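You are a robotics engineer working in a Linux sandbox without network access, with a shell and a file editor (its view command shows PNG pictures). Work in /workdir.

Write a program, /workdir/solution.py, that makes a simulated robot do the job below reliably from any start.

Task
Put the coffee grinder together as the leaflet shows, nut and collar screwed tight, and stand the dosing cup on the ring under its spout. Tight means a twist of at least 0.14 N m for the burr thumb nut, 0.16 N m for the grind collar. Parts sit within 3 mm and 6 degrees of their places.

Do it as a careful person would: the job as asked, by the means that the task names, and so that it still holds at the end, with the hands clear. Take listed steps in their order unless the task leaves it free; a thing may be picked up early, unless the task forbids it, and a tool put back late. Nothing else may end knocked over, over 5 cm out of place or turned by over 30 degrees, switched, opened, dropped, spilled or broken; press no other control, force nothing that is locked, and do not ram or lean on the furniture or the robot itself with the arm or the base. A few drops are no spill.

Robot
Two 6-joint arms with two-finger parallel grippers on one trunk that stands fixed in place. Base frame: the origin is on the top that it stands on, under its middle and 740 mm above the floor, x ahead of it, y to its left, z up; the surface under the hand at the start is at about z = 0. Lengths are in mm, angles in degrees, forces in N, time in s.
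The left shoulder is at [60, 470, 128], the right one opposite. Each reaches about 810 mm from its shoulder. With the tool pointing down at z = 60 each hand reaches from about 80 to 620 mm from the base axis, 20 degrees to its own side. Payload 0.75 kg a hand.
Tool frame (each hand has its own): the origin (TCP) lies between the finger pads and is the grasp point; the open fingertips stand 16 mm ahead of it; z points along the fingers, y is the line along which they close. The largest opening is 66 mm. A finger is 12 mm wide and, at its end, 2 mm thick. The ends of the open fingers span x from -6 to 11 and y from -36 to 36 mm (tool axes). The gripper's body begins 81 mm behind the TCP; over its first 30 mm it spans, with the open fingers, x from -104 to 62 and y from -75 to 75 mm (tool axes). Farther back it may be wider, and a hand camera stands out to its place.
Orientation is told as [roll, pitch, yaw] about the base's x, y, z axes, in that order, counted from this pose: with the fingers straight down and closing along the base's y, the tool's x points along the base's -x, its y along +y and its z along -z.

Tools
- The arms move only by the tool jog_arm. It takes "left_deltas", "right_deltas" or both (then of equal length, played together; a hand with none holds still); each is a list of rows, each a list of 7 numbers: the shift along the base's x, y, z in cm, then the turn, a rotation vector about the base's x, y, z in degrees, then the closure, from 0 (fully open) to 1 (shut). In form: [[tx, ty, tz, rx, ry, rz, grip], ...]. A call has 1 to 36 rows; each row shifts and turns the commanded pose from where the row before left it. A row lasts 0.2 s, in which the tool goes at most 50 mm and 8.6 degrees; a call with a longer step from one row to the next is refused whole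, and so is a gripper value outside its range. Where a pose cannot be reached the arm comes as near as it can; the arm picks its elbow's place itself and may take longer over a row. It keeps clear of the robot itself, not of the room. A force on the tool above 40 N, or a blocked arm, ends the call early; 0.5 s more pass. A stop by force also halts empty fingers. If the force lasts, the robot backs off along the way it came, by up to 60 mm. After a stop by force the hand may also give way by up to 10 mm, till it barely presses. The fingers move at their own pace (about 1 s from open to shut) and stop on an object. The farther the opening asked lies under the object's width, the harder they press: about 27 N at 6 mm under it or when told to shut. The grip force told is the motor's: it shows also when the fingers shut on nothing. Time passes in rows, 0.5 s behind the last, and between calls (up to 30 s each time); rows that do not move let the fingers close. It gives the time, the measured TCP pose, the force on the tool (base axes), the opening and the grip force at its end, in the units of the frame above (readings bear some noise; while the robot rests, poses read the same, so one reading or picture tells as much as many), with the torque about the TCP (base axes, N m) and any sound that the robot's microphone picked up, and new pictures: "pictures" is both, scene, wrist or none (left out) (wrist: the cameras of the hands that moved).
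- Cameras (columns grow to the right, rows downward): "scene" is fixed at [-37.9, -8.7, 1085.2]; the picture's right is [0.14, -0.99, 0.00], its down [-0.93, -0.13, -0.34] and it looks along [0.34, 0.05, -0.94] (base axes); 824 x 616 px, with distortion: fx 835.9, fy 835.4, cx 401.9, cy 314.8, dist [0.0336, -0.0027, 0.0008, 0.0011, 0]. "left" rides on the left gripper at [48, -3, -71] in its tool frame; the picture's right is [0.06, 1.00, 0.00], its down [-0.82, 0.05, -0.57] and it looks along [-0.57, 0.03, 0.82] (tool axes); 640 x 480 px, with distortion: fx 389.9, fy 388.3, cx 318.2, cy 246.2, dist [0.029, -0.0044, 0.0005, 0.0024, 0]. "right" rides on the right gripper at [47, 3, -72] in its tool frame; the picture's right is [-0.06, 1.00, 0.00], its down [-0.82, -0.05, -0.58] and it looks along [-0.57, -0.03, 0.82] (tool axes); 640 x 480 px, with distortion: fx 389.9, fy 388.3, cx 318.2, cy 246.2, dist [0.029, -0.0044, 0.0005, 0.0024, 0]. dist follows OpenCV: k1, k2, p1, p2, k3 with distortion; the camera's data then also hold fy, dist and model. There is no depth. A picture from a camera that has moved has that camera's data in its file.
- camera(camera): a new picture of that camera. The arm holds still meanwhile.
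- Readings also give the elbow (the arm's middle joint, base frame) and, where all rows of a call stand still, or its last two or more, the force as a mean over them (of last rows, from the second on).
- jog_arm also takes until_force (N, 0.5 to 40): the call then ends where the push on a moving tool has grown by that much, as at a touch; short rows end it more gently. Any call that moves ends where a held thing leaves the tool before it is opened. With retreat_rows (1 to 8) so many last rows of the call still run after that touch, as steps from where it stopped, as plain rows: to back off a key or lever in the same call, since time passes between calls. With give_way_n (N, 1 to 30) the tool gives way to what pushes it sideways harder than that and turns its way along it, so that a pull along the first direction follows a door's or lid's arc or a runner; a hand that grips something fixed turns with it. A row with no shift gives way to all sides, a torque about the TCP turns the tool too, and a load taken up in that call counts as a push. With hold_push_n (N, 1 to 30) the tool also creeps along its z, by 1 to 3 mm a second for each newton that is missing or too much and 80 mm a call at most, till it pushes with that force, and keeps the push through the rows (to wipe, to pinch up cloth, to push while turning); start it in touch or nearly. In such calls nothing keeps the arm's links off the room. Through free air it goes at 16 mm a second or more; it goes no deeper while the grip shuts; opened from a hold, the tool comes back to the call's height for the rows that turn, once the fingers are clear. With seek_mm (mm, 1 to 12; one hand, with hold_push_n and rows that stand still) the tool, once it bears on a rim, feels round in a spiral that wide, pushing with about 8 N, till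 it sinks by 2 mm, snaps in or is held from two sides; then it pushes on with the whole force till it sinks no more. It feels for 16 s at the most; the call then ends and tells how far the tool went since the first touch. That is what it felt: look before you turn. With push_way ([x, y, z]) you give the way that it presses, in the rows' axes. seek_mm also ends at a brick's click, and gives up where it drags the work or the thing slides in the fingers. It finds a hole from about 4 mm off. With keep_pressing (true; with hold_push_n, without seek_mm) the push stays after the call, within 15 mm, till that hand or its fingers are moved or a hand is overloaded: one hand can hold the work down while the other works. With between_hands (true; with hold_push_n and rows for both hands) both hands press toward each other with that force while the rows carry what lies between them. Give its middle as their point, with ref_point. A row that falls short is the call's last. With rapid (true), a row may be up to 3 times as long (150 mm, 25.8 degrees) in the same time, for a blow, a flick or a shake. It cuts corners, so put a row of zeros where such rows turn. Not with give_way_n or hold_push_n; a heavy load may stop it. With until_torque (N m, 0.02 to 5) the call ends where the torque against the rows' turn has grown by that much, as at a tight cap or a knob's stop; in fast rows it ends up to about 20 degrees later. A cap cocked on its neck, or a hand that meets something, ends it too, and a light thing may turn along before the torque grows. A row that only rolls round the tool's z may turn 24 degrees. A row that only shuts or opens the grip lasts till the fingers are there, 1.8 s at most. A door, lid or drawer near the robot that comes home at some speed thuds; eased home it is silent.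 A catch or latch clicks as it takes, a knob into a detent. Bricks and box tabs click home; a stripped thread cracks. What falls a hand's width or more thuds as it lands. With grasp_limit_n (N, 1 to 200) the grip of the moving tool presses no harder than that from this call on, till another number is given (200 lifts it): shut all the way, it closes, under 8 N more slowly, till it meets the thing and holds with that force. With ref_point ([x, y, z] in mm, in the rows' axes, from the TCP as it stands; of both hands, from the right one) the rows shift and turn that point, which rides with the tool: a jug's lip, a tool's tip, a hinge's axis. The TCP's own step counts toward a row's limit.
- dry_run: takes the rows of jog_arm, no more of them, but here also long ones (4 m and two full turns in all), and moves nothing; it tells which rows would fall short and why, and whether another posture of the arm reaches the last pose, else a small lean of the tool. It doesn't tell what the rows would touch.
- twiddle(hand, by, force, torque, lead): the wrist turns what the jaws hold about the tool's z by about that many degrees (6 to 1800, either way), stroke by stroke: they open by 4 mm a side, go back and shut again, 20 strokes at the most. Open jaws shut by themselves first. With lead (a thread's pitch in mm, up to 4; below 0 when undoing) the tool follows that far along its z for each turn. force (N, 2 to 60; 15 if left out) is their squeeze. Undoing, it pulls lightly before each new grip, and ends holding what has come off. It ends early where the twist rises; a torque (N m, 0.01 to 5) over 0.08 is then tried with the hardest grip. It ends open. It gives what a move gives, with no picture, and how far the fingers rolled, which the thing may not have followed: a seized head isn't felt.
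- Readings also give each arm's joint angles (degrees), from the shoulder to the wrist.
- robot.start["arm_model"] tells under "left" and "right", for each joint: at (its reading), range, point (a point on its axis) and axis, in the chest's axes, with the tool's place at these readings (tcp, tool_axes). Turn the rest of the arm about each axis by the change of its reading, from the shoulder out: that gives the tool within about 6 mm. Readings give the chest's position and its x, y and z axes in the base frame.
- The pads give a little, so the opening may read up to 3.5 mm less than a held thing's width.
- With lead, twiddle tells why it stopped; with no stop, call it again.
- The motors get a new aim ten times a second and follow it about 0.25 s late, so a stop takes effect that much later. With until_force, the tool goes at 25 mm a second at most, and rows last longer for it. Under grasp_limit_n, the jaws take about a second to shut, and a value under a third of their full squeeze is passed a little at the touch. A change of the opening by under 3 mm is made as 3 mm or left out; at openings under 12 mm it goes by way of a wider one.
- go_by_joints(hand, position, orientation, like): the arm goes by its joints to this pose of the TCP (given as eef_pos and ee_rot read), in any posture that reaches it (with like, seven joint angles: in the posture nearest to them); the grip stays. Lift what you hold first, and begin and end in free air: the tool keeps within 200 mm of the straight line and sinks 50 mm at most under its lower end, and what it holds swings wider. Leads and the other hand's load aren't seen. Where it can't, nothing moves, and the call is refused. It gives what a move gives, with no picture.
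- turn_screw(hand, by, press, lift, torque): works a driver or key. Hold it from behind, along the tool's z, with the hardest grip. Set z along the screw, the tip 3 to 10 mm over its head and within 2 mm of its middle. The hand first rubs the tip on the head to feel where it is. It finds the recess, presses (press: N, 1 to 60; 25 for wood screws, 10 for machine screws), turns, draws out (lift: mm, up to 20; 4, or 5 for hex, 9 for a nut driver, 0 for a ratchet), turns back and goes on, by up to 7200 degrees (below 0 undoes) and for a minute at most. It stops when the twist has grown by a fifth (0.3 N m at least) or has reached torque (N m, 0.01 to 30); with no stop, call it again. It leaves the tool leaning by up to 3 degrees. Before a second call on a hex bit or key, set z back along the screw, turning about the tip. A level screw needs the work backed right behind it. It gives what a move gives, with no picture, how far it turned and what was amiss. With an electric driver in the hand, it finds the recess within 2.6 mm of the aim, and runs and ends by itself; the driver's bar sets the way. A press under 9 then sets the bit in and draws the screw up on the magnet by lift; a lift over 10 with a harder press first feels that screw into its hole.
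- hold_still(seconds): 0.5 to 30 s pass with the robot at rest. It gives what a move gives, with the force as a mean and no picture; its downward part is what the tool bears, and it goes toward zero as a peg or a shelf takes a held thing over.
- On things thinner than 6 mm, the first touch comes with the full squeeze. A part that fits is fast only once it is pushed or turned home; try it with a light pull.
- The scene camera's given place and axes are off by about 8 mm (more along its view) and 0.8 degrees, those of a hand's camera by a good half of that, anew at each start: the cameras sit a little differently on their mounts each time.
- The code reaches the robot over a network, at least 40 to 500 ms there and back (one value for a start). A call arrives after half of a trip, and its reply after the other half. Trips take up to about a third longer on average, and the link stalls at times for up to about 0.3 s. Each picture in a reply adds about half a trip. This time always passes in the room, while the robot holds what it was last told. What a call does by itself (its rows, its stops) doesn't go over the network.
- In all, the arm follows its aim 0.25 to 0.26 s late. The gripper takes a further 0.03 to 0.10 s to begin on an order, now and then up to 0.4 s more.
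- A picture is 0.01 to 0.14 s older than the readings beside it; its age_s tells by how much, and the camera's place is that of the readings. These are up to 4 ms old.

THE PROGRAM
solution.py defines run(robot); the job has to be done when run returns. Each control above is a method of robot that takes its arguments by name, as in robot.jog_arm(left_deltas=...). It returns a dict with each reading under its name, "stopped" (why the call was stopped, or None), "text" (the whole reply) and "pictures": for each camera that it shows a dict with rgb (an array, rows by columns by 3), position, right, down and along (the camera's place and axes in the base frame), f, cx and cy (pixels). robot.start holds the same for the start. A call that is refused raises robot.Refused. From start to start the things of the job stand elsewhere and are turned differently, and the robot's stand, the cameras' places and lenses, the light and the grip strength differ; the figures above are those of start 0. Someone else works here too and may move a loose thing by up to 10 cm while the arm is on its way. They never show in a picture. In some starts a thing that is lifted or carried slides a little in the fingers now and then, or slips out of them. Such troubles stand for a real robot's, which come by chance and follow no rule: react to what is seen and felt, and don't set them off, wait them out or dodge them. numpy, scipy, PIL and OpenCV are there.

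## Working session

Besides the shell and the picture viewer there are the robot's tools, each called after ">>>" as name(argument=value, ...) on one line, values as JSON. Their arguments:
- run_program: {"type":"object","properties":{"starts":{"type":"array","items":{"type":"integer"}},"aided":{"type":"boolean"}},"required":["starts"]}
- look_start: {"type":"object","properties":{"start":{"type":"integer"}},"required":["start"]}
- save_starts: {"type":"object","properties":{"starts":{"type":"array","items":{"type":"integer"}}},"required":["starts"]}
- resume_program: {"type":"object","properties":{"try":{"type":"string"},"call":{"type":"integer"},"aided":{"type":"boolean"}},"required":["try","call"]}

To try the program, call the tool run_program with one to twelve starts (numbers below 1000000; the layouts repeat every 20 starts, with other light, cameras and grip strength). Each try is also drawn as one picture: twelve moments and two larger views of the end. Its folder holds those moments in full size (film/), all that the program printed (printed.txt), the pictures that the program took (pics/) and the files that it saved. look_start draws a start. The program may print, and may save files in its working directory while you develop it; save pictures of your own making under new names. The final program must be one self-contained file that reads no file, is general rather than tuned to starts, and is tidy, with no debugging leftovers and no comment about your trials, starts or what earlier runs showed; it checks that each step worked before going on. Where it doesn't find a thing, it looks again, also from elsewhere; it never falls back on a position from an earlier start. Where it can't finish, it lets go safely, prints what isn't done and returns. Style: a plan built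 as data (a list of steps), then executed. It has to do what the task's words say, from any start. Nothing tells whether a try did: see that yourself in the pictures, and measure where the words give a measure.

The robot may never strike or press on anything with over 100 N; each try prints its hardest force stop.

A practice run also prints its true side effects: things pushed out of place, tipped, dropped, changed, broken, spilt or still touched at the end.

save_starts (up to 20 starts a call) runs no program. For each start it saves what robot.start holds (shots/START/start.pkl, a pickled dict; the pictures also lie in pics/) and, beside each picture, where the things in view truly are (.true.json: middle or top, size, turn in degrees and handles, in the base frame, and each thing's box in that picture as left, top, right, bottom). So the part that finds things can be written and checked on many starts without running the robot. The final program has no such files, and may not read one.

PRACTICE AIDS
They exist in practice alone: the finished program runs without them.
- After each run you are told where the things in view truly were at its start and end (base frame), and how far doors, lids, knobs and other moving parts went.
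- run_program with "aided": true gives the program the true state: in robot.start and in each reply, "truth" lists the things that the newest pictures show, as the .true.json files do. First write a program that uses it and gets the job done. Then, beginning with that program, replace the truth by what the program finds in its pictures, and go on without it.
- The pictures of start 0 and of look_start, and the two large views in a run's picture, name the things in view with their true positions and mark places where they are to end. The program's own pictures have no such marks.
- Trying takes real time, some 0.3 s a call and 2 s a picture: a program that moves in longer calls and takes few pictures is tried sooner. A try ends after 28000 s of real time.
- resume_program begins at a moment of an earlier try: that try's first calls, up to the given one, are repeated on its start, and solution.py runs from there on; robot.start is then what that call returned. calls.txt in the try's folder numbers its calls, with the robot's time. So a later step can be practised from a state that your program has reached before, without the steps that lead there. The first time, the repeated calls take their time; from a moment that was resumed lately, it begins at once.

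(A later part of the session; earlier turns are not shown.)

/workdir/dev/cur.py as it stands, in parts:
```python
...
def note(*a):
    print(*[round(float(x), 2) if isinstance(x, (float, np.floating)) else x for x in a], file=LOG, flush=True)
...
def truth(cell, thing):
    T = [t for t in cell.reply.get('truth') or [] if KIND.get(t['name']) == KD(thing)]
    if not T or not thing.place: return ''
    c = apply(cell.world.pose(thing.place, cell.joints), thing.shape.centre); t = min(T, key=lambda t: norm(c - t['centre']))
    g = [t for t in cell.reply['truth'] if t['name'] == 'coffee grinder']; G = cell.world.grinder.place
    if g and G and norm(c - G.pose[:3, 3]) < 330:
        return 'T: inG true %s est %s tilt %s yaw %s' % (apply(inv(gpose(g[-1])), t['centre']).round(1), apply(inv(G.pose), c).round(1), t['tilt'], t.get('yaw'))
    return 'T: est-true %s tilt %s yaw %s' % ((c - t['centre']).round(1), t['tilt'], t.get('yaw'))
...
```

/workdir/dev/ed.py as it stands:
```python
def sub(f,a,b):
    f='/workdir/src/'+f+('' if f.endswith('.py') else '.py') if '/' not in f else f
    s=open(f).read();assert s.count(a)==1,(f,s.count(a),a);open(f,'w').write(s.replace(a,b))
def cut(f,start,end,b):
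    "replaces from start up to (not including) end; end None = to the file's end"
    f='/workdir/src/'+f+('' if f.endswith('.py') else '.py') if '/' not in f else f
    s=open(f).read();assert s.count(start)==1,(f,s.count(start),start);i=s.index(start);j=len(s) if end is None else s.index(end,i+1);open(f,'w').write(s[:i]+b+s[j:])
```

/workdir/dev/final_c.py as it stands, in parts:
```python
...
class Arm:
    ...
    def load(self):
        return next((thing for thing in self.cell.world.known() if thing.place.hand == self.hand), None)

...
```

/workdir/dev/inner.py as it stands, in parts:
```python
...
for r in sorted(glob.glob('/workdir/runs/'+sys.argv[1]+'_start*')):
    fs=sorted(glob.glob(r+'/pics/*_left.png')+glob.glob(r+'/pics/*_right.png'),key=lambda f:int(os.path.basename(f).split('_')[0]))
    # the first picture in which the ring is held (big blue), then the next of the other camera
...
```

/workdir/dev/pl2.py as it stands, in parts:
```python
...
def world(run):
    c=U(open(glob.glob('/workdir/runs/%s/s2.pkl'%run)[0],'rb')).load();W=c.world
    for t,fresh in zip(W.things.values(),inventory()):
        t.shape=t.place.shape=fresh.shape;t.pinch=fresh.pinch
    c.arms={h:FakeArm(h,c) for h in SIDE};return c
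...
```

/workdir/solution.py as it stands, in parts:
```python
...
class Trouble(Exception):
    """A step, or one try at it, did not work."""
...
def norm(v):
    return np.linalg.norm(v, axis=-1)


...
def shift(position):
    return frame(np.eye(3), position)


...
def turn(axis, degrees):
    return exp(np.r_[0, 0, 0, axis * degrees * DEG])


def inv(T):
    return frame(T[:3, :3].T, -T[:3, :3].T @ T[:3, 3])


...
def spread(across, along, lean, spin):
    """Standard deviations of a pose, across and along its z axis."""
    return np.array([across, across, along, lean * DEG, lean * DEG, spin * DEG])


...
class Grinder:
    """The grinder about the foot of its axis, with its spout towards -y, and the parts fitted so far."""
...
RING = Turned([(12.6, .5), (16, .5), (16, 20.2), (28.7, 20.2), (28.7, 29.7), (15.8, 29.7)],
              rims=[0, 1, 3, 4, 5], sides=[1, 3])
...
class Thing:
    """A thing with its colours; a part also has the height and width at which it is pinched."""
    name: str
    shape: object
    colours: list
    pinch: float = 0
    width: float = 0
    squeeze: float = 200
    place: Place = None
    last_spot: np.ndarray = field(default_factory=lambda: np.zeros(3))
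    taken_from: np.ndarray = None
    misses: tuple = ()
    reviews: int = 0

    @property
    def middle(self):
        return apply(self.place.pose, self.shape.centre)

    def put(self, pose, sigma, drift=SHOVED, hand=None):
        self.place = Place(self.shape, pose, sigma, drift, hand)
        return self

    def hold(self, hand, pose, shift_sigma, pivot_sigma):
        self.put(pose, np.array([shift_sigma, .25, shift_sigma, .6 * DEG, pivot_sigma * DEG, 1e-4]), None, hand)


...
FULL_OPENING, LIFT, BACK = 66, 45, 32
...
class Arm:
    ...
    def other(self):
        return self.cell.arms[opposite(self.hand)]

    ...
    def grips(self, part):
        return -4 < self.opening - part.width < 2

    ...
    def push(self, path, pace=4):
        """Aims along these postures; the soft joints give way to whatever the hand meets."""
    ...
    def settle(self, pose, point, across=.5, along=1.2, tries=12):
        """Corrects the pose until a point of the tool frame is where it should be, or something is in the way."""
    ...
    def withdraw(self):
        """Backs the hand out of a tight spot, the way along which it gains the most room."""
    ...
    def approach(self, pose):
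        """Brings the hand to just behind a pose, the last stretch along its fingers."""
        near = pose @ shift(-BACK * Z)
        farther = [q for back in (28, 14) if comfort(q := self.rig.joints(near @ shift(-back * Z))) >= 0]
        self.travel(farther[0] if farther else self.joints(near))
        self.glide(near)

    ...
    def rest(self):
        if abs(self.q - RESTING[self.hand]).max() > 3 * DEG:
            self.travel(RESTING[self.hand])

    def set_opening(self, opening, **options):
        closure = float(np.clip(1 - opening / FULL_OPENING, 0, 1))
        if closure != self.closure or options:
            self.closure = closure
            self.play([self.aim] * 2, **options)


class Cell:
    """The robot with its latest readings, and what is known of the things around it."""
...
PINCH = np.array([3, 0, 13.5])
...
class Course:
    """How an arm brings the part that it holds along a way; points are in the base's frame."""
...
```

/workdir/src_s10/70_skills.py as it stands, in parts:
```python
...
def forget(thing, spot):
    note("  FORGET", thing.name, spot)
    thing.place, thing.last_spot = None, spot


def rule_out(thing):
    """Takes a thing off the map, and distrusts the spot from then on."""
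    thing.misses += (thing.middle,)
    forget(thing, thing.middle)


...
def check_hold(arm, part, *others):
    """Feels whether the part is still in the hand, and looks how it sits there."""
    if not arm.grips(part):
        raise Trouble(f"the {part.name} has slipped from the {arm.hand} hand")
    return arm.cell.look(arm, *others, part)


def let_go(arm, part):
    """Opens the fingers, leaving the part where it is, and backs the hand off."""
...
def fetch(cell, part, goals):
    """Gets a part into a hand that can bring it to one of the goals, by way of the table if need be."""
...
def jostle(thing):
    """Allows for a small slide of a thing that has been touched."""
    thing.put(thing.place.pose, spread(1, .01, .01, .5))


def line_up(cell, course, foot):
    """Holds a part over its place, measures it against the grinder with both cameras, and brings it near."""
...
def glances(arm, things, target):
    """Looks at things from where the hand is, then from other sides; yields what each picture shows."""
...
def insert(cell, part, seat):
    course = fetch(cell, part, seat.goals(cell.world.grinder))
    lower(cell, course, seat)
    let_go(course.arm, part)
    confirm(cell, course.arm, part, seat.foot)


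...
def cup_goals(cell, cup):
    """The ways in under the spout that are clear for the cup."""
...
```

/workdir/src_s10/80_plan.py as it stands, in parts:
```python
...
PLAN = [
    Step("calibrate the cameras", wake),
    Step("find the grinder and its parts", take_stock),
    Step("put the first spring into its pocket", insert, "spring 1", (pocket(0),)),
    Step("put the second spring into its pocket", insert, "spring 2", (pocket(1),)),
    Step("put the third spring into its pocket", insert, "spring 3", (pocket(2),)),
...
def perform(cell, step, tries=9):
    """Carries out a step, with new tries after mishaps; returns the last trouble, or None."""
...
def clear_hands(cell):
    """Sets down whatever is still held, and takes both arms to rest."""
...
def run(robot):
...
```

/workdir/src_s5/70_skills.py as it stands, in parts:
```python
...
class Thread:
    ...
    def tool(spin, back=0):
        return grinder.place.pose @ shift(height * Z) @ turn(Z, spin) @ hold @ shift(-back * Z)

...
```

```bash
cd /workdir && cmp solution.py dev/final_c.py && echo same
cat > dev/cupoff.py <<'E'
import numpy as np
D={133:((501,-21,72),(474,-13),(564,-42)),160:((281,-40,-88),(309,-39),(217,-41)),161:((307,-8,-29),(320.5,16.5),(277,-64)),162:((280,3,-84),(307.5,6),(216,-3)),
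163:((284,-73,89),(256,-73),(351,-74)),164:((202,65,179),(201.5,37.3),(204,130)),165:((307,48,-90),(335,48),(242,49)),166:((326,-40,-120),(350,-53.7),(271,-7)),
167:((239,133,-87),(267,133.5),(174,131)),170:((362,50,-90),(390,50),(298,50)),173:((503,-30,67),(478,-19.6),(563,-55)),174:((487,-74,130),(466,-92.6),(539,-32)),
168:((280,131,-101),(307,125.6),(215,143)),169:((236,-12,95),(208,-15),(299,-7)),171:((325,117,92),(297.5,115.7),(392,119)),172:((232,35,-90),(260,35),(167,35)),
175:((233,-155,-75),(260,-148),(171,-170)),176:((214,111,-21),(224,137),(191,52)),177:((433,-41,12),(427,-13.6),(446,-104)),178:((245,28,96),(217,26),(309,36)),
179:((282,87,-85),(310,88.7),(217,80)),186:((326,-39,-120),(350,-53),(271,-6)),193:((501,-27,70),(474.4,-17),(566,-49)),194:((488,-73,130),(466.6,-91),(538,-31))}
O=[]
for k,((x,y,a),ax,c) in D.items():
    a=np.radians(a);u=np.array([np.sin(a),-np.cos(a)]);v=np.array([np.cos(a),np.sin(a)])
    mid=(np.array([x,y])+np.array(ax)+27.7*u)/2
    d=np.array(c)-mid-(93.3-27.7)*u;O.append((d@u,d@v));print(k,'out %.1f side %.1f  |%.1f|'%(d@u,d@v,np.hypot(*d)))
print(np.mean(O,0),np.median(O,0))
E
python3 dev/cupoff.py; ls runs/043_start193/pics | grep png | sort -n | tr '\n' ' ' | sed 's/_left.png/L/g;s/_right.png/R/g' | tail -c 3200
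```

```text
same
133 out 1.0 side -0.1  |1.0|
160 out -1.4 side -1.2  |1.9|
161 out -1.9 side 0.9  |2.2|
162 out -1.3 side -0.7  |1.5|
163 out 1.6 side 0.4  |1.6|
164 out -0.6 side -0.9  |1.0|
165 out -0.5 side -1.0  |1.1|
166 out -1.5 side -1.0  |1.8|
167 out -0.4 side -1.9  |1.9|
170 out -1.5 side -0.0  |1.5|
173 out -0.9 side 0.5  |1.1|
174 out 1.4 side -0.9  |1.7|
168 out 0.4 side 0.5  |0.7|
169 out -2.2 side -0.2  |2.2|
171 out 1.3 side -0.2  |1.4|
172 out -0.4 side -0.0  |0.4|
175 out -1.7 side -1.7  |2.4|
176 out -2.2 side -0.3  |2.2|
177 out -1.1 side -0.3  |1.1|
178 out -0.9 side 0.8  |1.2|
179 out -0.1 side 0.9  |0.9|
186 out -1.4 side -1.1  |1.8|
193 out 3.4 side 1.4  |3.6|
194 out -0.2 side 0.1  |0.2|
[-0.46685252 -0.24580173] [-0.74302968 -0.20273766]
000L 000R 000_scene.png 006L 009L 011R 014R 017L 020L 022L 025L 027L 030L 032L 036L 038L 042R 045R 047R 050R 052R 055R 057R 061R 063R 068L 070L 073L 077R 079R 082R 086L 088L 090L 095L 097L 100L 102L 104L 107R 111L 117L 123L 127R 129R 131R 136R 138R 144R 146R 148R 153R 160R 162R 164R 169R 171R 174R 176R 179R 181L 185R 191R 196R 199R 202L 204L 206L 211L 213L 217L 219L 222L 224R 228L 236L 239L 245L 248L 250L 252L 257L 259L 261L 263L 265L 268R 271L 283L 289L 292R 294R 296R 301R 304L 306L 308L 312R 314R 316R 319L 321L 324L 327R 329R 331R 334R 337R 339R 343R 345R 347R 349R 351R 354L 357R 364R 372R 391R 412R 436R 445R 450R 458R 466R 471R 478R 484R 496R 502R 507R 512R 547R 583R 620R 658R 674R 683R 698R 700R 702R 704R 707R 709R 714R 716R 718R 720L 723R 731R 734R 739R 742R 744R 746R 749R 751R 753R 755R 757R 759L 763R 770R 774R 781R 798R 818R 837R 843R 848R 854R 900R 948R 995R 1042R 1091R 1139R 1191R 1223R 1232R 1235R 1237R 1239R 1241R 1244R 1246R 1249R 1251R 1253R 1255L 1258R 1263R 1267R 1272R 1275R 1277R 1279R 1283R 1285R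 1290R 1292R 1294R 1296L 1301R 1307R 1312R 1314R 1316R 1318R 1321R 1323R 1327R 1329R 1331R 1333L 1336R 1341R 1346R 1351R 1354R 1356R 1359L 1361L 1363L 1365L 1367L 1370R 1372R 1374R 1378L 1380L 1382L 1384L 1386L 1388L 1390L 1392L 1394L 1397R 1399R 1401R 1403R 1405R 1407R 1409R 1411R 1413R 1416L 1418L 1420L 1422L 1424L 1426L 1428L 1431L 1434R 1436R 1438R 1440R 1442R 1444R 1446R 1448R 1451L 1453L 1455L 1458R 1460R 1462R 1465L 1467L 1469L 1471L 1473L 1475L 1477L 1479L 1481L 1484R 1487R 1489R 1491R 1493R 1495R 1497R 1499R 1501R 1504L 1506L 1508L 1510L 1512L 1514L 1516L 1518L 1521R 1523R 1525R 1527R 1529R 1531R 1533R 1535R 1538L 1540L 1542L 1545R 1548R 1550R 1553L 1555L 1557L 1559L 1561L 1563L 1565L 1567L 1569L 1572R 1574R 1576R 1578R 1580R 1582R 1584R 1586R 1588R 1591L 1593L 1595L 1597L 1599L 1601L 1603L 1605L 1609R 1611R 1613R 1615R 1617R 1619R 1621R 1623R 1626L 1628L 1630L 1633R 1635R 1637R 1640L 1642L 1644L 1646L 1648L 1650L 1652L 1654L 1656L 1659R 1661R 1663R 1665R 1667R 1669R 1672R 1674R 1676R 1679L 1681L 1683L 1685L 1687L 1689L 1691L 1693L 1696R 1698R 1700R 1702R 1704R 1706R 1708R 1710R 1713L 1715L 1717L 1720R 1722R 1724R 1727L 1729L 1731L 1733L 1735L 1737L 1740L 1742L 1744L 1747R 1749R 1751R 1753R 1755R 1757R 1759R 1761R 1763R 1766L 1768L 1770L 1772L 1774L 1776L 1778L 1780L 1783R 1785R 1787R 1789R 1791R 1793R 1795R 1797R 1800L 1802L 1804L 1807R 1809R 1811R 1815L 1817L 1819L 1821L 1823L 1825L 1827L 1829L 1831L 1834R 1836R 1838R 1840R 1842R 1844R 1846R 1848R 1850R 1853L 1855L 1857L 1859L 1861L 1863L 1865L 1867L 1870R 1872R 1874R 1876R 1878R 1880R 1882R 1884R 1887L 1890L 1892L 1895R 1897R 1899R 1902L 1904L 1906L 1908L 1910L 1912L 1914L 1916L 1918L 1921R 1923R 1925R 1927R 1929R 1931R 1933R 1935R 1937R 1940L 1942L 1944L 1946L 1948L 1950L 1952L 1954L 1957R 1959R 1961R 1963R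 1965R 1967R 1970R 1972R 
```

View /workdir/runs/043_start193/film.png

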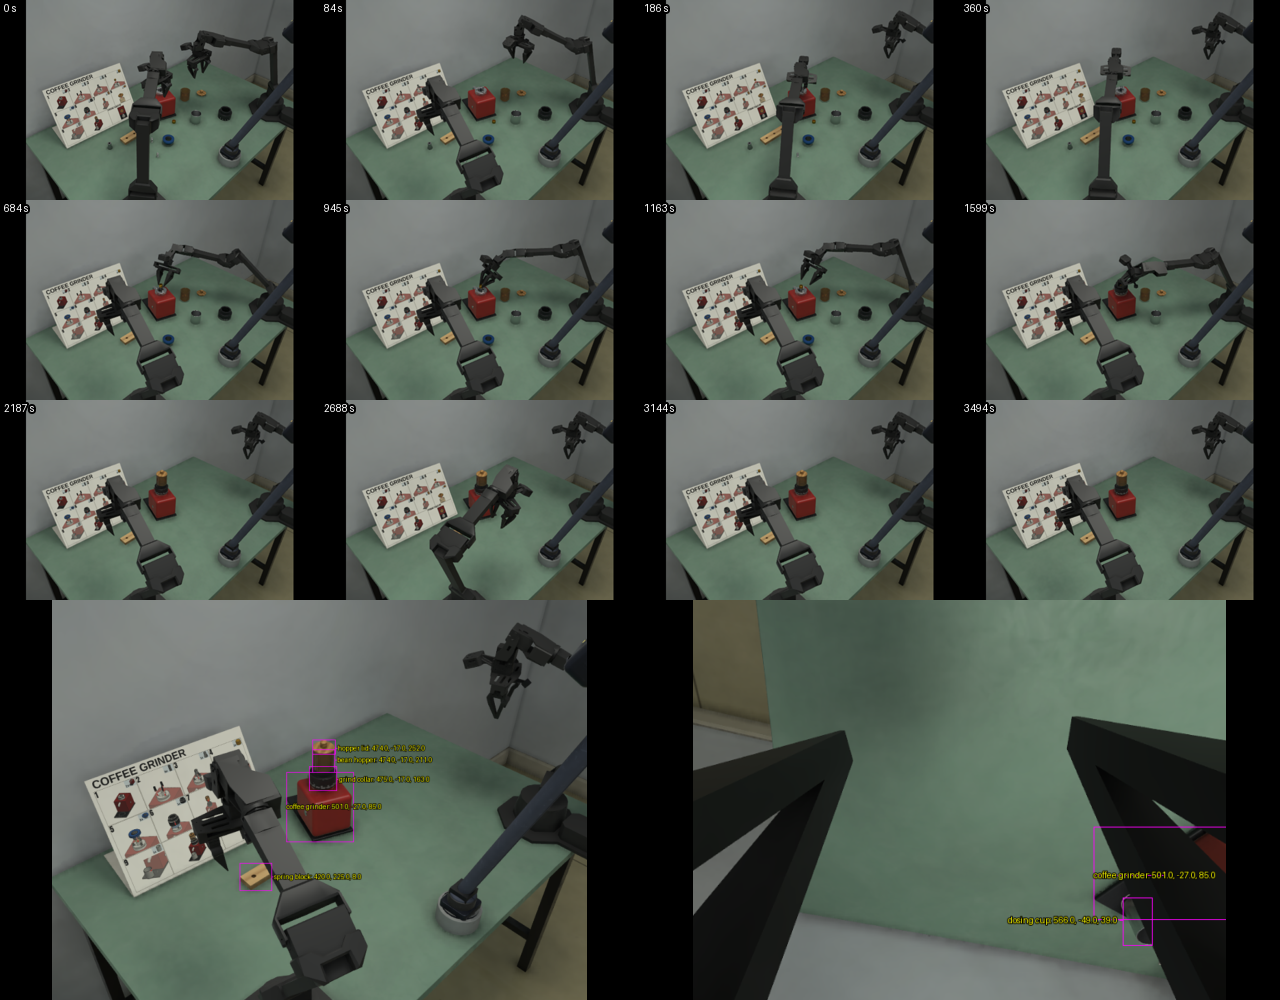

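```bash
cd /workdir && python3 dev/m.py 043_start193 1 1331 1333 1336 1341 1346 1351 1354 1356 1359 1370 1372 1374; sed -n '1262,1312p' runs/043_start193/calls.txt | awk '{printf "%s:%s%s ", $1,$2,($4=="jog_arm"?"":"G")}'; cat mk.sh build.py; grep -n "note(" src/70_skills.py src/80_plan.py | cut -c1-220; ls exp
```

```text
1262:2089.5 1263:2094.7 1264:2095.6 1265:2100.3 1266:2102.2 1267:2103.1 1268:2107.7 1269:2108.8 1270:2110.3 1271:2111.4 1272:2112.3 1273:2114.6 1274:2115.9 1275:2117.4 1276:2118.7 1277:2119.6 1278:2122.0 1279:2123.3 1280:2125.4 1281:2126.8 1282:2127.7 1283:2130.8 1284:2135.9 1285:2136.8 1286:2139.6 1287:2140.5 1288:2145.4 1289:2148.8 1290:2149.7 1291:2152.5 1292:2153.4 1293:2157.6 1294:2158.4 1295:2159.7 1296:2160.6 1297:2161.9 1298:2162.8 1299:2165.8 1300:2168.9 1301:2169.8 1302:2171.1 1303:2172.0 1304:2173.6 1305:2174.5 1306:2186.6 1307:2188.3 1308:2189.2 1309:2193.6 1310:2194.5 1311:2197.5 1312:2198.4 #!/bin/sh
# mk.sh eN : dev build; solution.py becomes a stub that imports dev/cur.py (so state can be pickled)
cd /workdir; python3 build.py exp/rec.py exp/run.py exp/lab.py exp/$1.py && mv solution.py dev/cur.py && (cd /tmp; python3 -B -c "import sys;sys.path.insert(0,'/workdir/dev');import cur")
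printf 'import sys\nsys.path.insert(0, "/workdir/dev")\nfrom cur import run\n' > solution.py
"build.py [final | exp.py ...]: concatenates src/*.py to dev/lib.py and to solution.py"
import sys,glob,re
src=''.join(open(f).read() for f in sorted(glob.glob('/workdir/src/*.py')))
open('/workdir/dev/lib.py','w').write(src)
if sys.argv[1:]==['final']:
    open('/workdir/solution.py','w').write(re.sub(r'(?m)^ *note\(.*\n','',src))
elif len(sys.argv)>1:
    open('/workdir/solution.py','w').write(src+''.join('\n\n'+open(f).read() for f in sys.argv[1:]))
src/70_skills.py:22:            note("  fingers", arm.hand, fit and fit.support)
src/70_skills.py:71:    note("  FORGET", thing.name, spot)
src/70_skills.py:95:                note("  FOUND", thing.name, thing.middle, thing.place.pose[:3, 2], truth(cell, thing))
src/70_skills.py:105:        note("   backing", thing.name, backing(cell.world, pictures, thing, thing.place))
src/70_skills.py:125:    note("MAP", world.wall, [(t.name, t.place and t.place.pose[:2, 3].round()) for t in world.things.values()])
src/70_skills.py:144:        note("DISTURBED", part.name, distance, "call", cell.robot.n)
src/70_skills.py:175:        note("  grip", arm.opening, arm.reading("gripper_force"), truth(cell, part))
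src/70_skills.py:186:    note("  held", arm.opening, truth(cell, part))
src/70_skills.py:213:    note("SET DOWN", part.name, course.base.place.pose[:3, 3], course.base.place.pose[:3, 2])
src/70_skills.py:233:            note("MAKE ROOM", part.name, other.name)
src/70_skills.py:299:    note("  lined up", course.foot, shown, truth(cell, part))
src/70_skills.py:307:    note("   seek ->", course.foot, [l for l in arm.cell.reply["text"].split("\n") if not l.startswith(("left", "right", "chest", "t:"))])
src/70_skills.py:329:    note("  lowered", course.foot, stalls, truth(cell, part))
src/70_skills.py:353:        note("  confirm", part.name, shown, placed[:3, 3] - foot, between(placed[:3, 2], Z), truth(cell, part))
src/70_skills.py:405:    note("   turned", course.foot, arm.opening)
src/70_skills.py:410:    note("   pulled", course.foot, truth(cell, part))
src/70_skills.py:432:    note("   ", truth(cell, part))
src/70_skills.py:450:            note("  BITE", np.array(rises[-thread.steps:]))
src/70_skills.py:453:    note("  rises", np.array(rises[-len(usual) * split:]))
src/70_skills.py:461:    note("STROKE", arm.hand, between(stroke.grip[:3, 2], -Z), first - last)
src/70_skills.py:478:        note("  stroke", stroke.height, apply(inv(cell.world.grinder.place.pose) @ arm.tool, PINCH), arm.opening, arm.reading("gripper_force"), truth(cell, part))
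src/80_plan.py:52:            note("==", step.task, "t", cell.reply["t"])
src/80_plan.py:62:            note("TROUBLE", trouble, "" if isinstance(trouble, Trouble) else traceback.format_exc())
all.py
crowd.py
drop.py
e1.py
e21.py
g1.py
lab.py
rec.py
run.py
topple.py
```

View /workdir/pics/a.png

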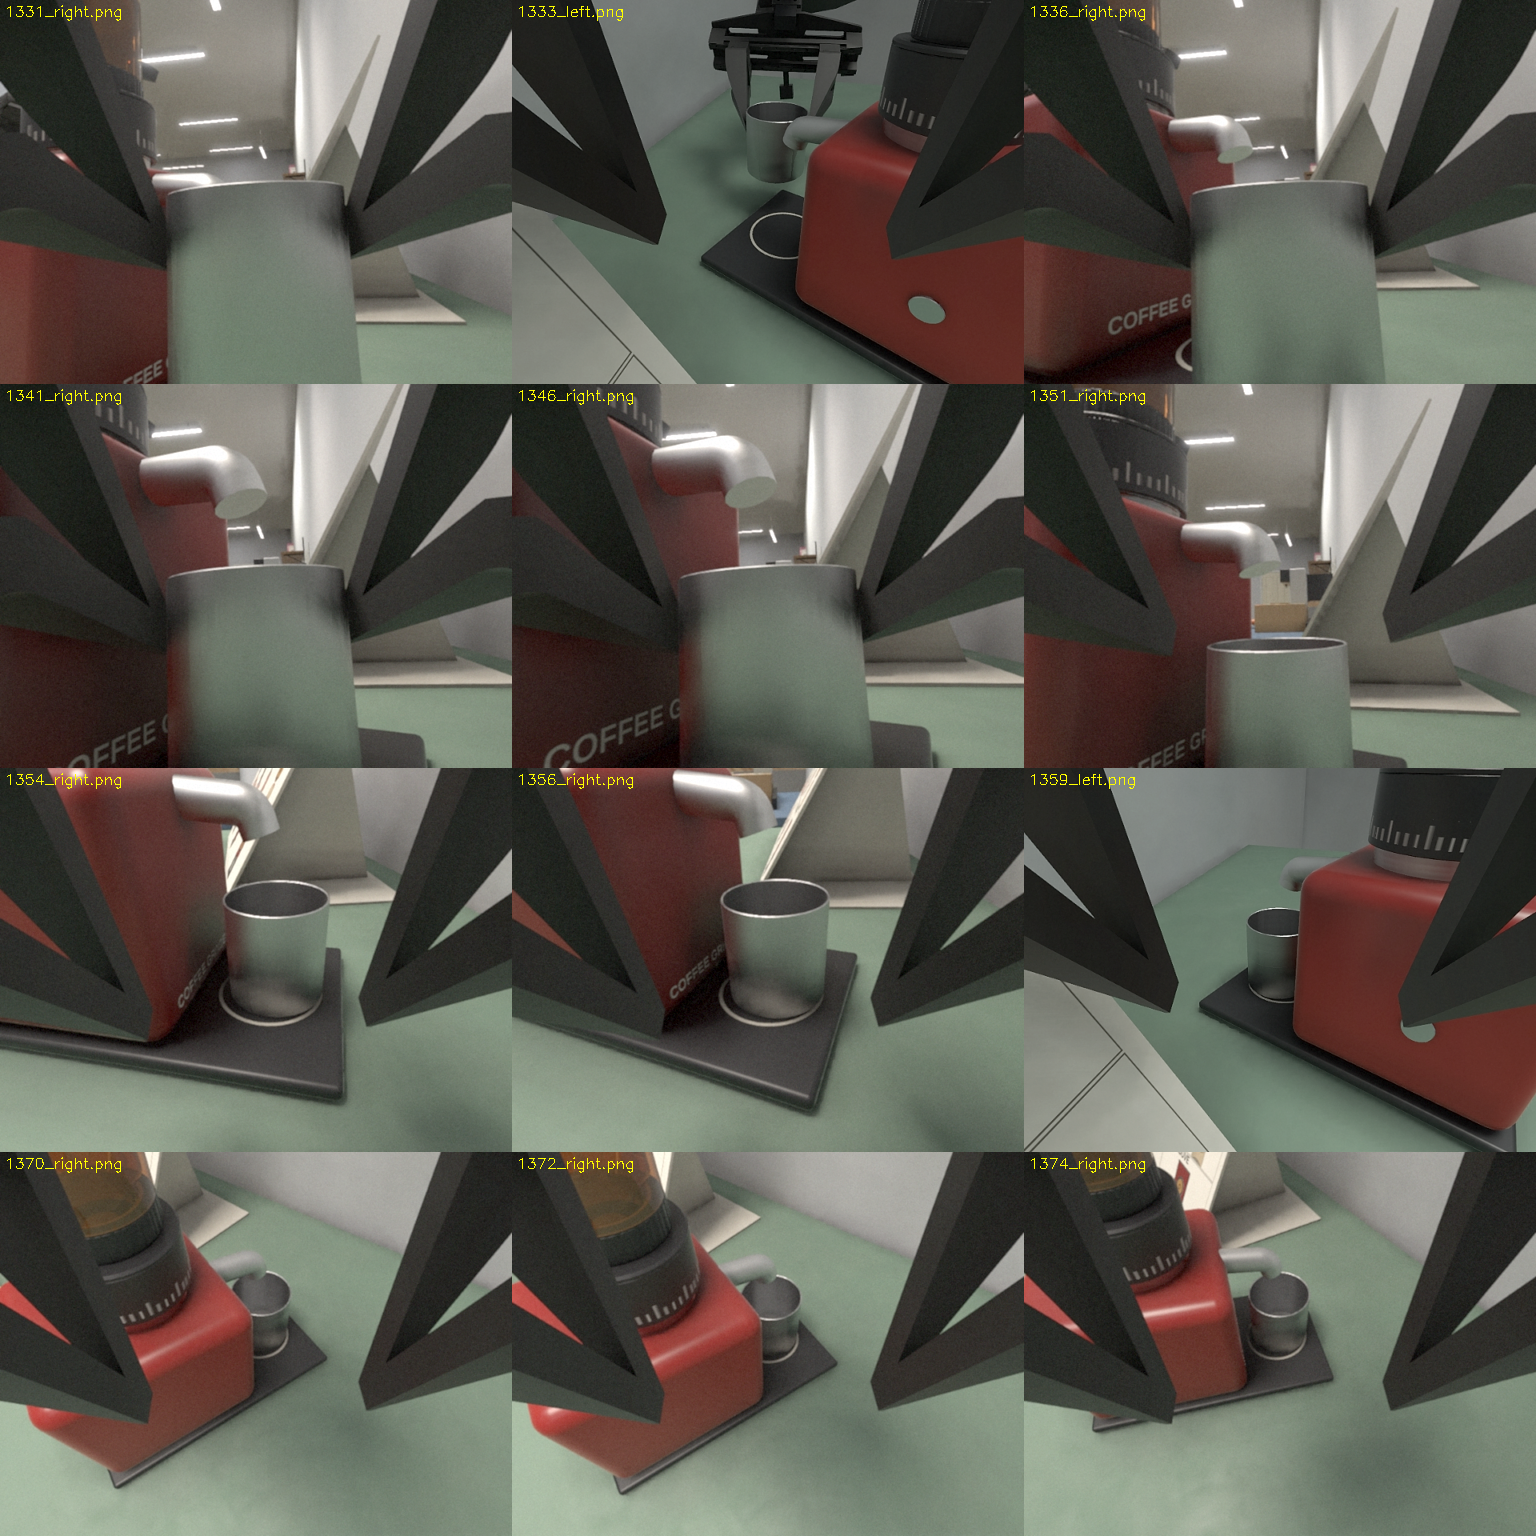

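```bash
cd /workdir && cat exp/all.py exp/run.py exp/lab.py exp/rec.py; grep -h "confirm cup" runs/03[59]_*/log.txt runs/041_*/log.txt runs/034_*/log.txt | cut -c1-170; sed -n '/the cup$/,$p' src/70_skills.py; cat dev/ed.py
```

```text
def go(rec):
    execute(Cell(rec))
KIND = {"burr spring": "spring", "cone burr": "cone", "burr thumb nut": "nut", "ring burr": "ring", "grind collar": "collar", "bean hopper": "hopper", "hopper lid": "lid", "dosing cup": "cup"}
def run(robot):
    rec = Recorder(robot)
    try:
        go(rec)
    except Exception:
        note(traceback.format_exc()); print(traceback.format_exc()[-400:])
    finally:
        note("real", time.time() - rec.t0, "calls", rec.n); rec.save()
def KD(th): return 'block' if 'block' in th.name else 'nut' if 'nut' in th.name else th.name.split()[0]
def gpose(t): return shift([*t['centre'][:2], 0]) @ turn(Z, t['yaw']) @ shift([0, 29, 0])
def truth(cell, thing):
    T = [t for t in cell.reply.get('truth') or [] if KIND.get(t['name']) == KD(thing)]
    if not T or not thing.place: return ''
    c = apply(cell.world.pose(thing.place, cell.joints), thing.shape.centre); t = min(T, key=lambda t: norm(c - t['centre']))
    g = [t for t in cell.reply['truth'] if t['name'] == 'coffee grinder']; G = cell.world.grinder.place
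    if g and G and norm(c - G.pose[:3, 3]) < 330:
        return 'T: inG true %s est %s tilt %s yaw %s' % (apply(inv(gpose(g[-1])), t['centre']).round(1), apply(inv(G.pose), c).round(1), t['tilt'], t.get('yaw'))
    return 'T: est-true %s tilt %s yaw %s' % ((c - t['centre']).round(1), t['tilt'], t.get('yaw'))
def keep(cell, name):
    r, cell.robot = cell.robot, None; reply = cell.reply; cell.reply = {**reply, 'pictures': {}}
    pickle.dump(cell, open(name + '.pkl', 'wb')); cell.robot, cell.reply = r, reply; note('KEPT', name, 'call', r.n + getattr(cell, 'n0', 0), 't', cell.reply['t'])
def restore(rec, path, n0=0):
    cell = pickle.load(open('/workdir/runs/' + path + '.pkl', 'rb')); cell.robot = rec; cell.reply = {**cell.reply, **rec.start}; cell.n0 = n0
    return cell
def execute(cell, first=0, last=99):
    for number, step in list(enumerate(PLAN))[first:last]:
        trouble = perform(cell, step)
        if trouble:
            print("Not done", step.task, trouble); break
        keep(cell, 's%d' % (number + 1))
    else: print("done")
    clear_hands(cell)
import os
os.environ["OMP_NUM_THREADS"] = "1"
import sys, pickle, time, traceback, os
np.set_printoptions(precision=2, suppress=True, linewidth=200)
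cv2.setNumThreads(1)
LOG = open("log.txt", "w")
def note(*a):
    print(*[round(float(x), 2) if isinstance(x, (float, np.floating)) else x for x in a], file=LOG, flush=True)
class Recorder:
    def __init__(s, robot):
        s.robot, s.start, s.Refused, s.t0, s.n, s.file = robot, robot.start, robot.Refused, time.time(), 0, open("log.pkl", "wb")
        pickle.dump(s.start, s.file)
    def __getattr__(s, name):
        def f(**kw):
            t = time.time(); r = getattr(s.robot, name)(**kw); s.n += 1
            q = dict(r); q["pictures"] = {k: dict(v, rgb=None) for k, v in (r.get("pictures") or {}).items()}
            pickle.dump(dict(n=s.n, name=name, kw=kw, r=q, real=time.time() - t), s.file); s.file.flush()
            return r
        return f
    def save(s): s.file.close()
KIND = {"burr spring": "spring", "cone burr": "cone", "burr thumb nut": "nut", "ring burr": "ring", "grind collar": "collar", "bean hopper": "hopper", "hopper lid": "lid", "dosing cup": "cup"}
  confirm cup True [-0.48 -0.14 -0.33] 0.14 T: inG true [  0.1 -93.5  39. ] est [ -0.4 -93.5  38.8] tilt 180 yaw -55.0
  confirm cup True [-0.39  0.59  0.78] 0.44 
  confirm cup True [-0.1   0.96  0.9 ] 0.89 
  confirm cup True [-0.68 -0.19  0.56] 0.81 
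  confirm cup True [0.53 0.18 0.87] 0.42 
  confirm cup True [-0.32  1.03  1.01] 0.66 
  confirm cup True [-1.04  0.11  0.67] 0.73 
  confirm cup True [-0.26 -0.29  0.64] 0.74 
  confirm cup True [-1.15 -0.22  0.71] 0.57 
  confirm cup True [ 0.58 -1.07  0.79] 0.26 
  confirm cup True [ 0.06 -1.04  0.11] 1.18 
  confirm cup True [-1.44  0.51  0.98] 0.82 
  confirm cup True [1.07 0.03 0.68] 0.84 
  confirm cup True [0.21 0.19 0.57] 0.25 
  confirm cup True [-0.28  0.72  0.9 ] 0.58 
  confirm cup True [ 0.64 -0.41  0.68] 0.75 
  confirm cup True [-0.46 -0.44 -0.57] 1.58 
  confirm cup True [-0.04 -1.03  0.11] 1.28 
  confirm cup True [0.29 0.16 0.57] 0.33 T: inG true [  1.1 -93.6  39. ] est [  0.3 -93.   39.7] tilt 0 yaw 92.0
  confirm cup True [ 1.1  -0.16  0.39] 0.45 T: inG true [  0.9 -94.7  39. ] est [  1.2 -93.2  39.5] tilt 0 yaw 52.0
  confirm cup True [ 1.23 -1.33 -0.59] 1.22 T: inG true [  2.1 -96.4  39. ] est [  1.4 -94.   38.5] tilt 0 yaw -8.0
  confirm cup True [-0.68 -0.78  0.18] 0.62 T: inG true [ -0.3 -95.   39. ] est [ -0.6 -93.8  39.3] tilt 0 yaw 179.0
  confirm cup True [-0.84 -0.54  0.3 ] 0.66 T: inG true [ -1. -94.  39.] est [ -0.8 -93.5  39.5] tilt 0 yaw -11.0
  confirm cup True [ 0.14 -0.29  0.73] 1.58 T: inG true [  0.1 -94.1  39. ] est [ -0.6 -93.9  39.9] tilt 0 yaw 83.0
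  confirm cup True [0.67 0.54 0.82] 0.68 T: inG true [  1.9 -92.5  39. ] est [  0.7 -92.4  40. ] tilt 0 yaw 134.0
  confirm cup True [ 0.78 -0.74  0.36] 0.71 T: inG true [  1.4 -94.7  39. ] est [  0.8 -93.7  39.5] tilt 0 yaw -48.0
  confirm cup True [-0.63 -0.5   0.23] 0.87 T: inG true [ -0.7 -94.2  39. ] est [ -0.5 -93.4  39.4] tilt 0 yaw -158.0
  confirm cup True [-0.55 -0.45  0.6 ] 0.8 T: inG true [  0.3 -94.3  39. ] est [ -0.5 -93.3  39.7] tilt 0 yaw 68.0
# ---------------------------------------------------------------- the cup

def cup_goals(cell, cup):
    """The ways in under the spout that are clear for the cup."""
    grinder, room = cell.world.grinder, planning_room(cell.arms["left"], cup, FULL_OPENING)
    over, ways = Grinder.RING + 5 * Z, []
    for side in (-Y, X, -X, unit(X - Y), unit(-X - Y)):
        way = np.array([over + 55 * side + 30 * Z, over + 55 * side, over + 28 * side, over, Grinder.RING])
        if room.distance(apply(grinder.place.pose, way[:3, None] + cup.shape.skin)).min() > 3:
            ways.append(way)
    return [Goal(grinder, way) for way in ways]


def stand_cup(cell, cup):
    course = fetch(cell, cup, cup_goals(cell, cup))
    line_up(cell, course, course.way[1])
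    course.glide(course.way[-2], 1, 1.5)
    check_hold(course.arm, cup, cell.world.grinder)
    course.glide(course.way[-2] - 2 * Z, .6, 1)
    course.press(Grinder.RING - 3 * Z)
    check_hold(course.arm, cup)
    let_go(course.arm, cup)
    confirm(cell, course.arm, cup, Grinder.RING)
def sub(f,a,b):
    f='/workdir/src/'+f+('' if f.endswith('.py') else '.py') if '/' not in f else f
    s=open(f).read();assert s.count(a)==1,(f,s.count(a),a);open(f,'w').write(s.replace(a,b))
def cut(f,start,end,b):
    "replaces from start up to (not including) end; end None = to the file's end"
    f='/workdir/src/'+f+('' if f.endswith('.py') else '.py') if '/' not in f else f
    s=open(f).read();assert s.count(start)==1,(f,s.count(start),start);i=s.index(start);j=len(s) if end is None else s.index(end,i+1);open(f,'w').write(s[:i]+b+s[j:])
```

```bash
cd /workdir && python3 - <<'E'
import json,glob
f=glob.glob('shots/0/pics/*scene*.true.json')[0];d=json.load(open(f))
print(json.dumps(d)[:1500])
E
grep -n "def confirm" -A20 src/70_skills.py; grep -n "def let_go" -A9 src/70_skills.py
```

```text
{"time_s": 0.0, "things": [{"name": "coffee grinder", "centre": [281.0, -39.0, 85.0], "size": [124.0, 214.0, 170.0], "yaw": -88.0, "tilt": 0, "foot_top_z": [0.0, 170.0], "box": [408, 262, 518, 450]}, {"name": "burr spring", "centre": [383.0, 88.0, 13.0], "size": [10.0, 10.0, 26.0], "yaw": 110.0, "tilt": 0, "foot_top_z": [0.0, 26.0], "box": [376, 277, 383, 289]}, {"name": "burr spring", "centre": [274.0, 100.0, 13.0], "size": [10.0, 10.0, 26.0], "yaw": 157.0, "tilt": 0, "foot_top_z": [0.0, 26.0], "box": [354, 350, 363, 362]}, {"name": "burr spring", "centre": [310.0, 175.0, 13.0], "size": [10.0, 10.0, 26.0], "yaw": 147.0, "tilt": 0, "foot_top_z": [0.0, 26.0], "box": [304, 317, 313, 330]}, {"name":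 "cone burr", "centre": [140.0, 113.0, 17.0], "size": [26.0, 26.0, 34.0], "yaw": 33.0, "tilt": 0, "foot_top_z": [0.0, 34.0], "box": [323, 443, 342, 465]}, {"name": "ring burr", "centre": [229.0, 424.0, 15.0], "size": [58.0, 58.0, 30.0], "yaw": -87.0, "tilt": 0, "foot_top_z": [0.0, 30.0], "box": [89, 350, 135, 368]}, {"name": "bean hopper", "centre": [499.0, -72.0, 34.0], "size": [58.0, 58.0, 68.0], "yaw": 159.0, "tilt": 0, "foot_top_z": [0.0, 68.0], "box": [483, 186, 529, 242]}, {"name": "hopper lid", "centre": [399.0, -363.0, 14.0], "size": [58.0, 58.0, 28.0], "yaw": 127.0, "tilt": 0, "foot_top_z": [0.0, 28.0], "box": [687, 306, 729, 338]}, {"name": "dosing cup", "centre": [483.0, -216.0, 29.0], "size": [54.0, 54.0, 58.0], "yaw": 134.0, "tilt": 0, "foot_top_z": [0.0, 58.0], "box": [5
345:def confirm(cell, arm, part, foot):
346-    """Checks that a part sits at its place, and counts it to the grinder from then on."""
347-    grinder = cell.world.grinder
348-    part.put(grinder.place.pose @ shift(foot), SEATED, None if isinstance(part.shape, Coil) else LOOSE)
349-    arm.set_opening(FULL_OPENING)
350-    seen = False
351-    for _, shown in glances(arm, [grinder, part], part.middle):
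352-        placed, seen = inv(grinder.place.pose) @ part.place.pose, seen or shown
353-        note("  confirm", part.name, shown, placed[:3, 3] - foot, between(placed[:3, 2], Z), truth(cell, part))
354-        if shown and norm(placed[:3, 3] - foot) < 2.8 and between(placed[:3, 2], Z) < 6:
355-            grinder.shape.add(part.shape, foot)
356-            del cell.world.things[part.name]
357-            return
358-    if not seen:
359-        forget(part, part.middle)
360-    raise Trouble(f"the {part.name} does not sit right")
361-
362-
363-def insert(cell, part, seat):
364-    course = fetch(cell, part, seat.goals(cell.world.grinder))
365-    lower(cell, course, seat)
196:def let_go(arm, part):
197-    """Opens the fingers, leaving the part where it is, and backs the hand off."""
198-    pose = arm.tool @ part.place.pose
199-    arm.push([arm.q])
200-    arm.set_opening(part.width + 7)
201-    part.put(pose, SEATED, LOOSE)
202-    arm.glide(arm.tool @ shift(-BACK * Z))
203-
204-
205-def set_down(arm, part):
```

```bash
cd /workdir && python3 - <<'E'
import sys; sys.path.insert(0,'dev')
from ed import *
sub('40_world','''    taken_from: np.ndarray = None
''','''    taken_from: np.ndarray = None
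    left_by: tuple = None
''')
sub('70_skills','''    pose = arm.tool @ part.place.pose
    arm.push([arm.q])
''','''    pose, part.left_by = arm.tool @ part.place.pose, (arm, arm.q)
    arm.push([arm.q])
''')
cut('70_skills','def stand_cup(cell, cup):',None,'''def off_ring(cell, cup):
    """How far the cup stands from the middle of the ring; infinite if it is not let go or not on the map."""
    if not (cup.left_by and cup.place) or cup.place.hand:
        return np.inf
    return norm((inv(cell.world.grinder.place.pose) @ cup.place.pose)[:2, 3] - Grinder.RING[:2])


def bring_cup(cell, cup):
    course = fetch(cell, cup, cup_goals(cell, cup))
    line_up(cell, course, course.way[1])
    course.glide(course.way[-2], 1, 1.5)
    check_hold(course.arm, cup, cell.world.grinder)
    return course


def retake_cup(cell, cup):
    """Grips the cup just as it was let go, so that the errors of the arm cancel when it is shifted."""
    arm, pose = cup.left_by[0], cup.left_by[0].rig.tool(cup.left_by[1])
    arm.other.rest()
    arm.set_opening(cup.width + 7)
    arm.approach(pose)
    arm.glide(pose @ shift(-10 * Z))
    arm.settle(pose, PINCH, .7, 1)
    arm.set_opening(0, grasp_limit_n=cup.squeeze)
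    if not arm.grips(cup):
        arm.set_opening(cup.width + 7)
        arm.withdraw()
        rule_out(cup)
        raise Trouble("the cup is not where it was")
    cup.hold(arm.hand, inv(arm.tool) @ cup.place.pose, .6, 1)
    note("  retaken", arm.opening, truth(cell, cup))
    return Course(arm, cup, cell.world.grinder, None, 0)


def stand_cup(cell, cup):
    """Stands the cup on the ring and measures it against the ring from several sides. A new try shifts it."""
    grinder = cell.world.grinder
    course = retake_cup(cell, cup) if off_ring(cell, cup) < 15 else bring_cup(cell, cup)
    course.glide(Grinder.RING + 3 * Z, .6, 1)
    course.press(Grinder.RING - 3 * Z)
    check_hold(course.arm, cup)
    let_go(course.arm, cup)
    jostle(grinder)
    cup.put(grinder.place.pose @ shift(Grinder.RING), spread(3, .5, .2, .01), None)
    course.arm.set_opening(FULL_OPENING)
    sightings = 0
    for _, shown in glances(course.arm, [grinder, cup], cup.middle):
        note("  cup seen", _, shown, (inv(grinder.place.pose) @ cup.place.pose)[:3, 3] - Grinder.RING, truth(cell, cup))
        if (sightings := sightings + bool(shown)) == 3:
            break
    if not sightings:
        forget(cup, cup.middle)
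    if off_ring(cell, cup) > 1.6:
        raise Trouble("the cup does not stand in the middle of the ring")
''')
sub('/workdir/exp/run.py','shift([0, 29, 0])','shift([0, 28, 0])')
E
cat > exp/cup.py <<'E'
# cup step only; the first set-down is put 3.5 mm off on purpose
def go(rec):
    cell = Cell(rec)
    for step in PLAN[:2]: perform(cell, step)
    first, glide, press = [True], Course.glide, Course.press
    a = np.random.default_rng(int(abs(rec.start['left_eef_pos'][0] * 10))).uniform(0, 360)
    off = turn(Z, a)[:3, 0] * 3.5
    def g(s, foot, *k):
        glide(s, foot + off * (first[0] and norm(foot - Grinder.RING - 3 * Z) < .01), *k)
    def p(s, foot):
        hit = first[0] and norm(foot - Grinder.RING + 3 * Z) < .01
        press(s, foot + off * hit)
        if hit: first[0] = False; note("  staged", off)
    Course.glide, Course.press = g, p
    print(perform(cell, PLAN[-1]) or "done")
    clear_hands(cell)
E
tail -5 src/70_skills.py | cat -A | tail -2; head -3 src/80_plan.py; ./mk.sh cup; cat solution.py
```

```text
    if off_ring(cell, cup) > 1.6:$
        raise Trouble("the cup does not stand in the middle of the ring")$


# ---------------------------------------------------------------- the plan
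import sys
sys.path.insert(0, "/workdir/dev")
from cur import runTraceback (most recent call last):
  File "<stdin>", line 67, in <module>
  File "/workdir/dev/ed.py", line 3, in sub
    s=open(f).read();assert s.count(a)==1,(f,s.count(a),a);open(f,'w').write(s.replace(a,b))
                            ^^^^^^^^^^^^^
AssertionError: ('/workdir/exp/run.py', 0, 'shift([0, 29, 0])')
```

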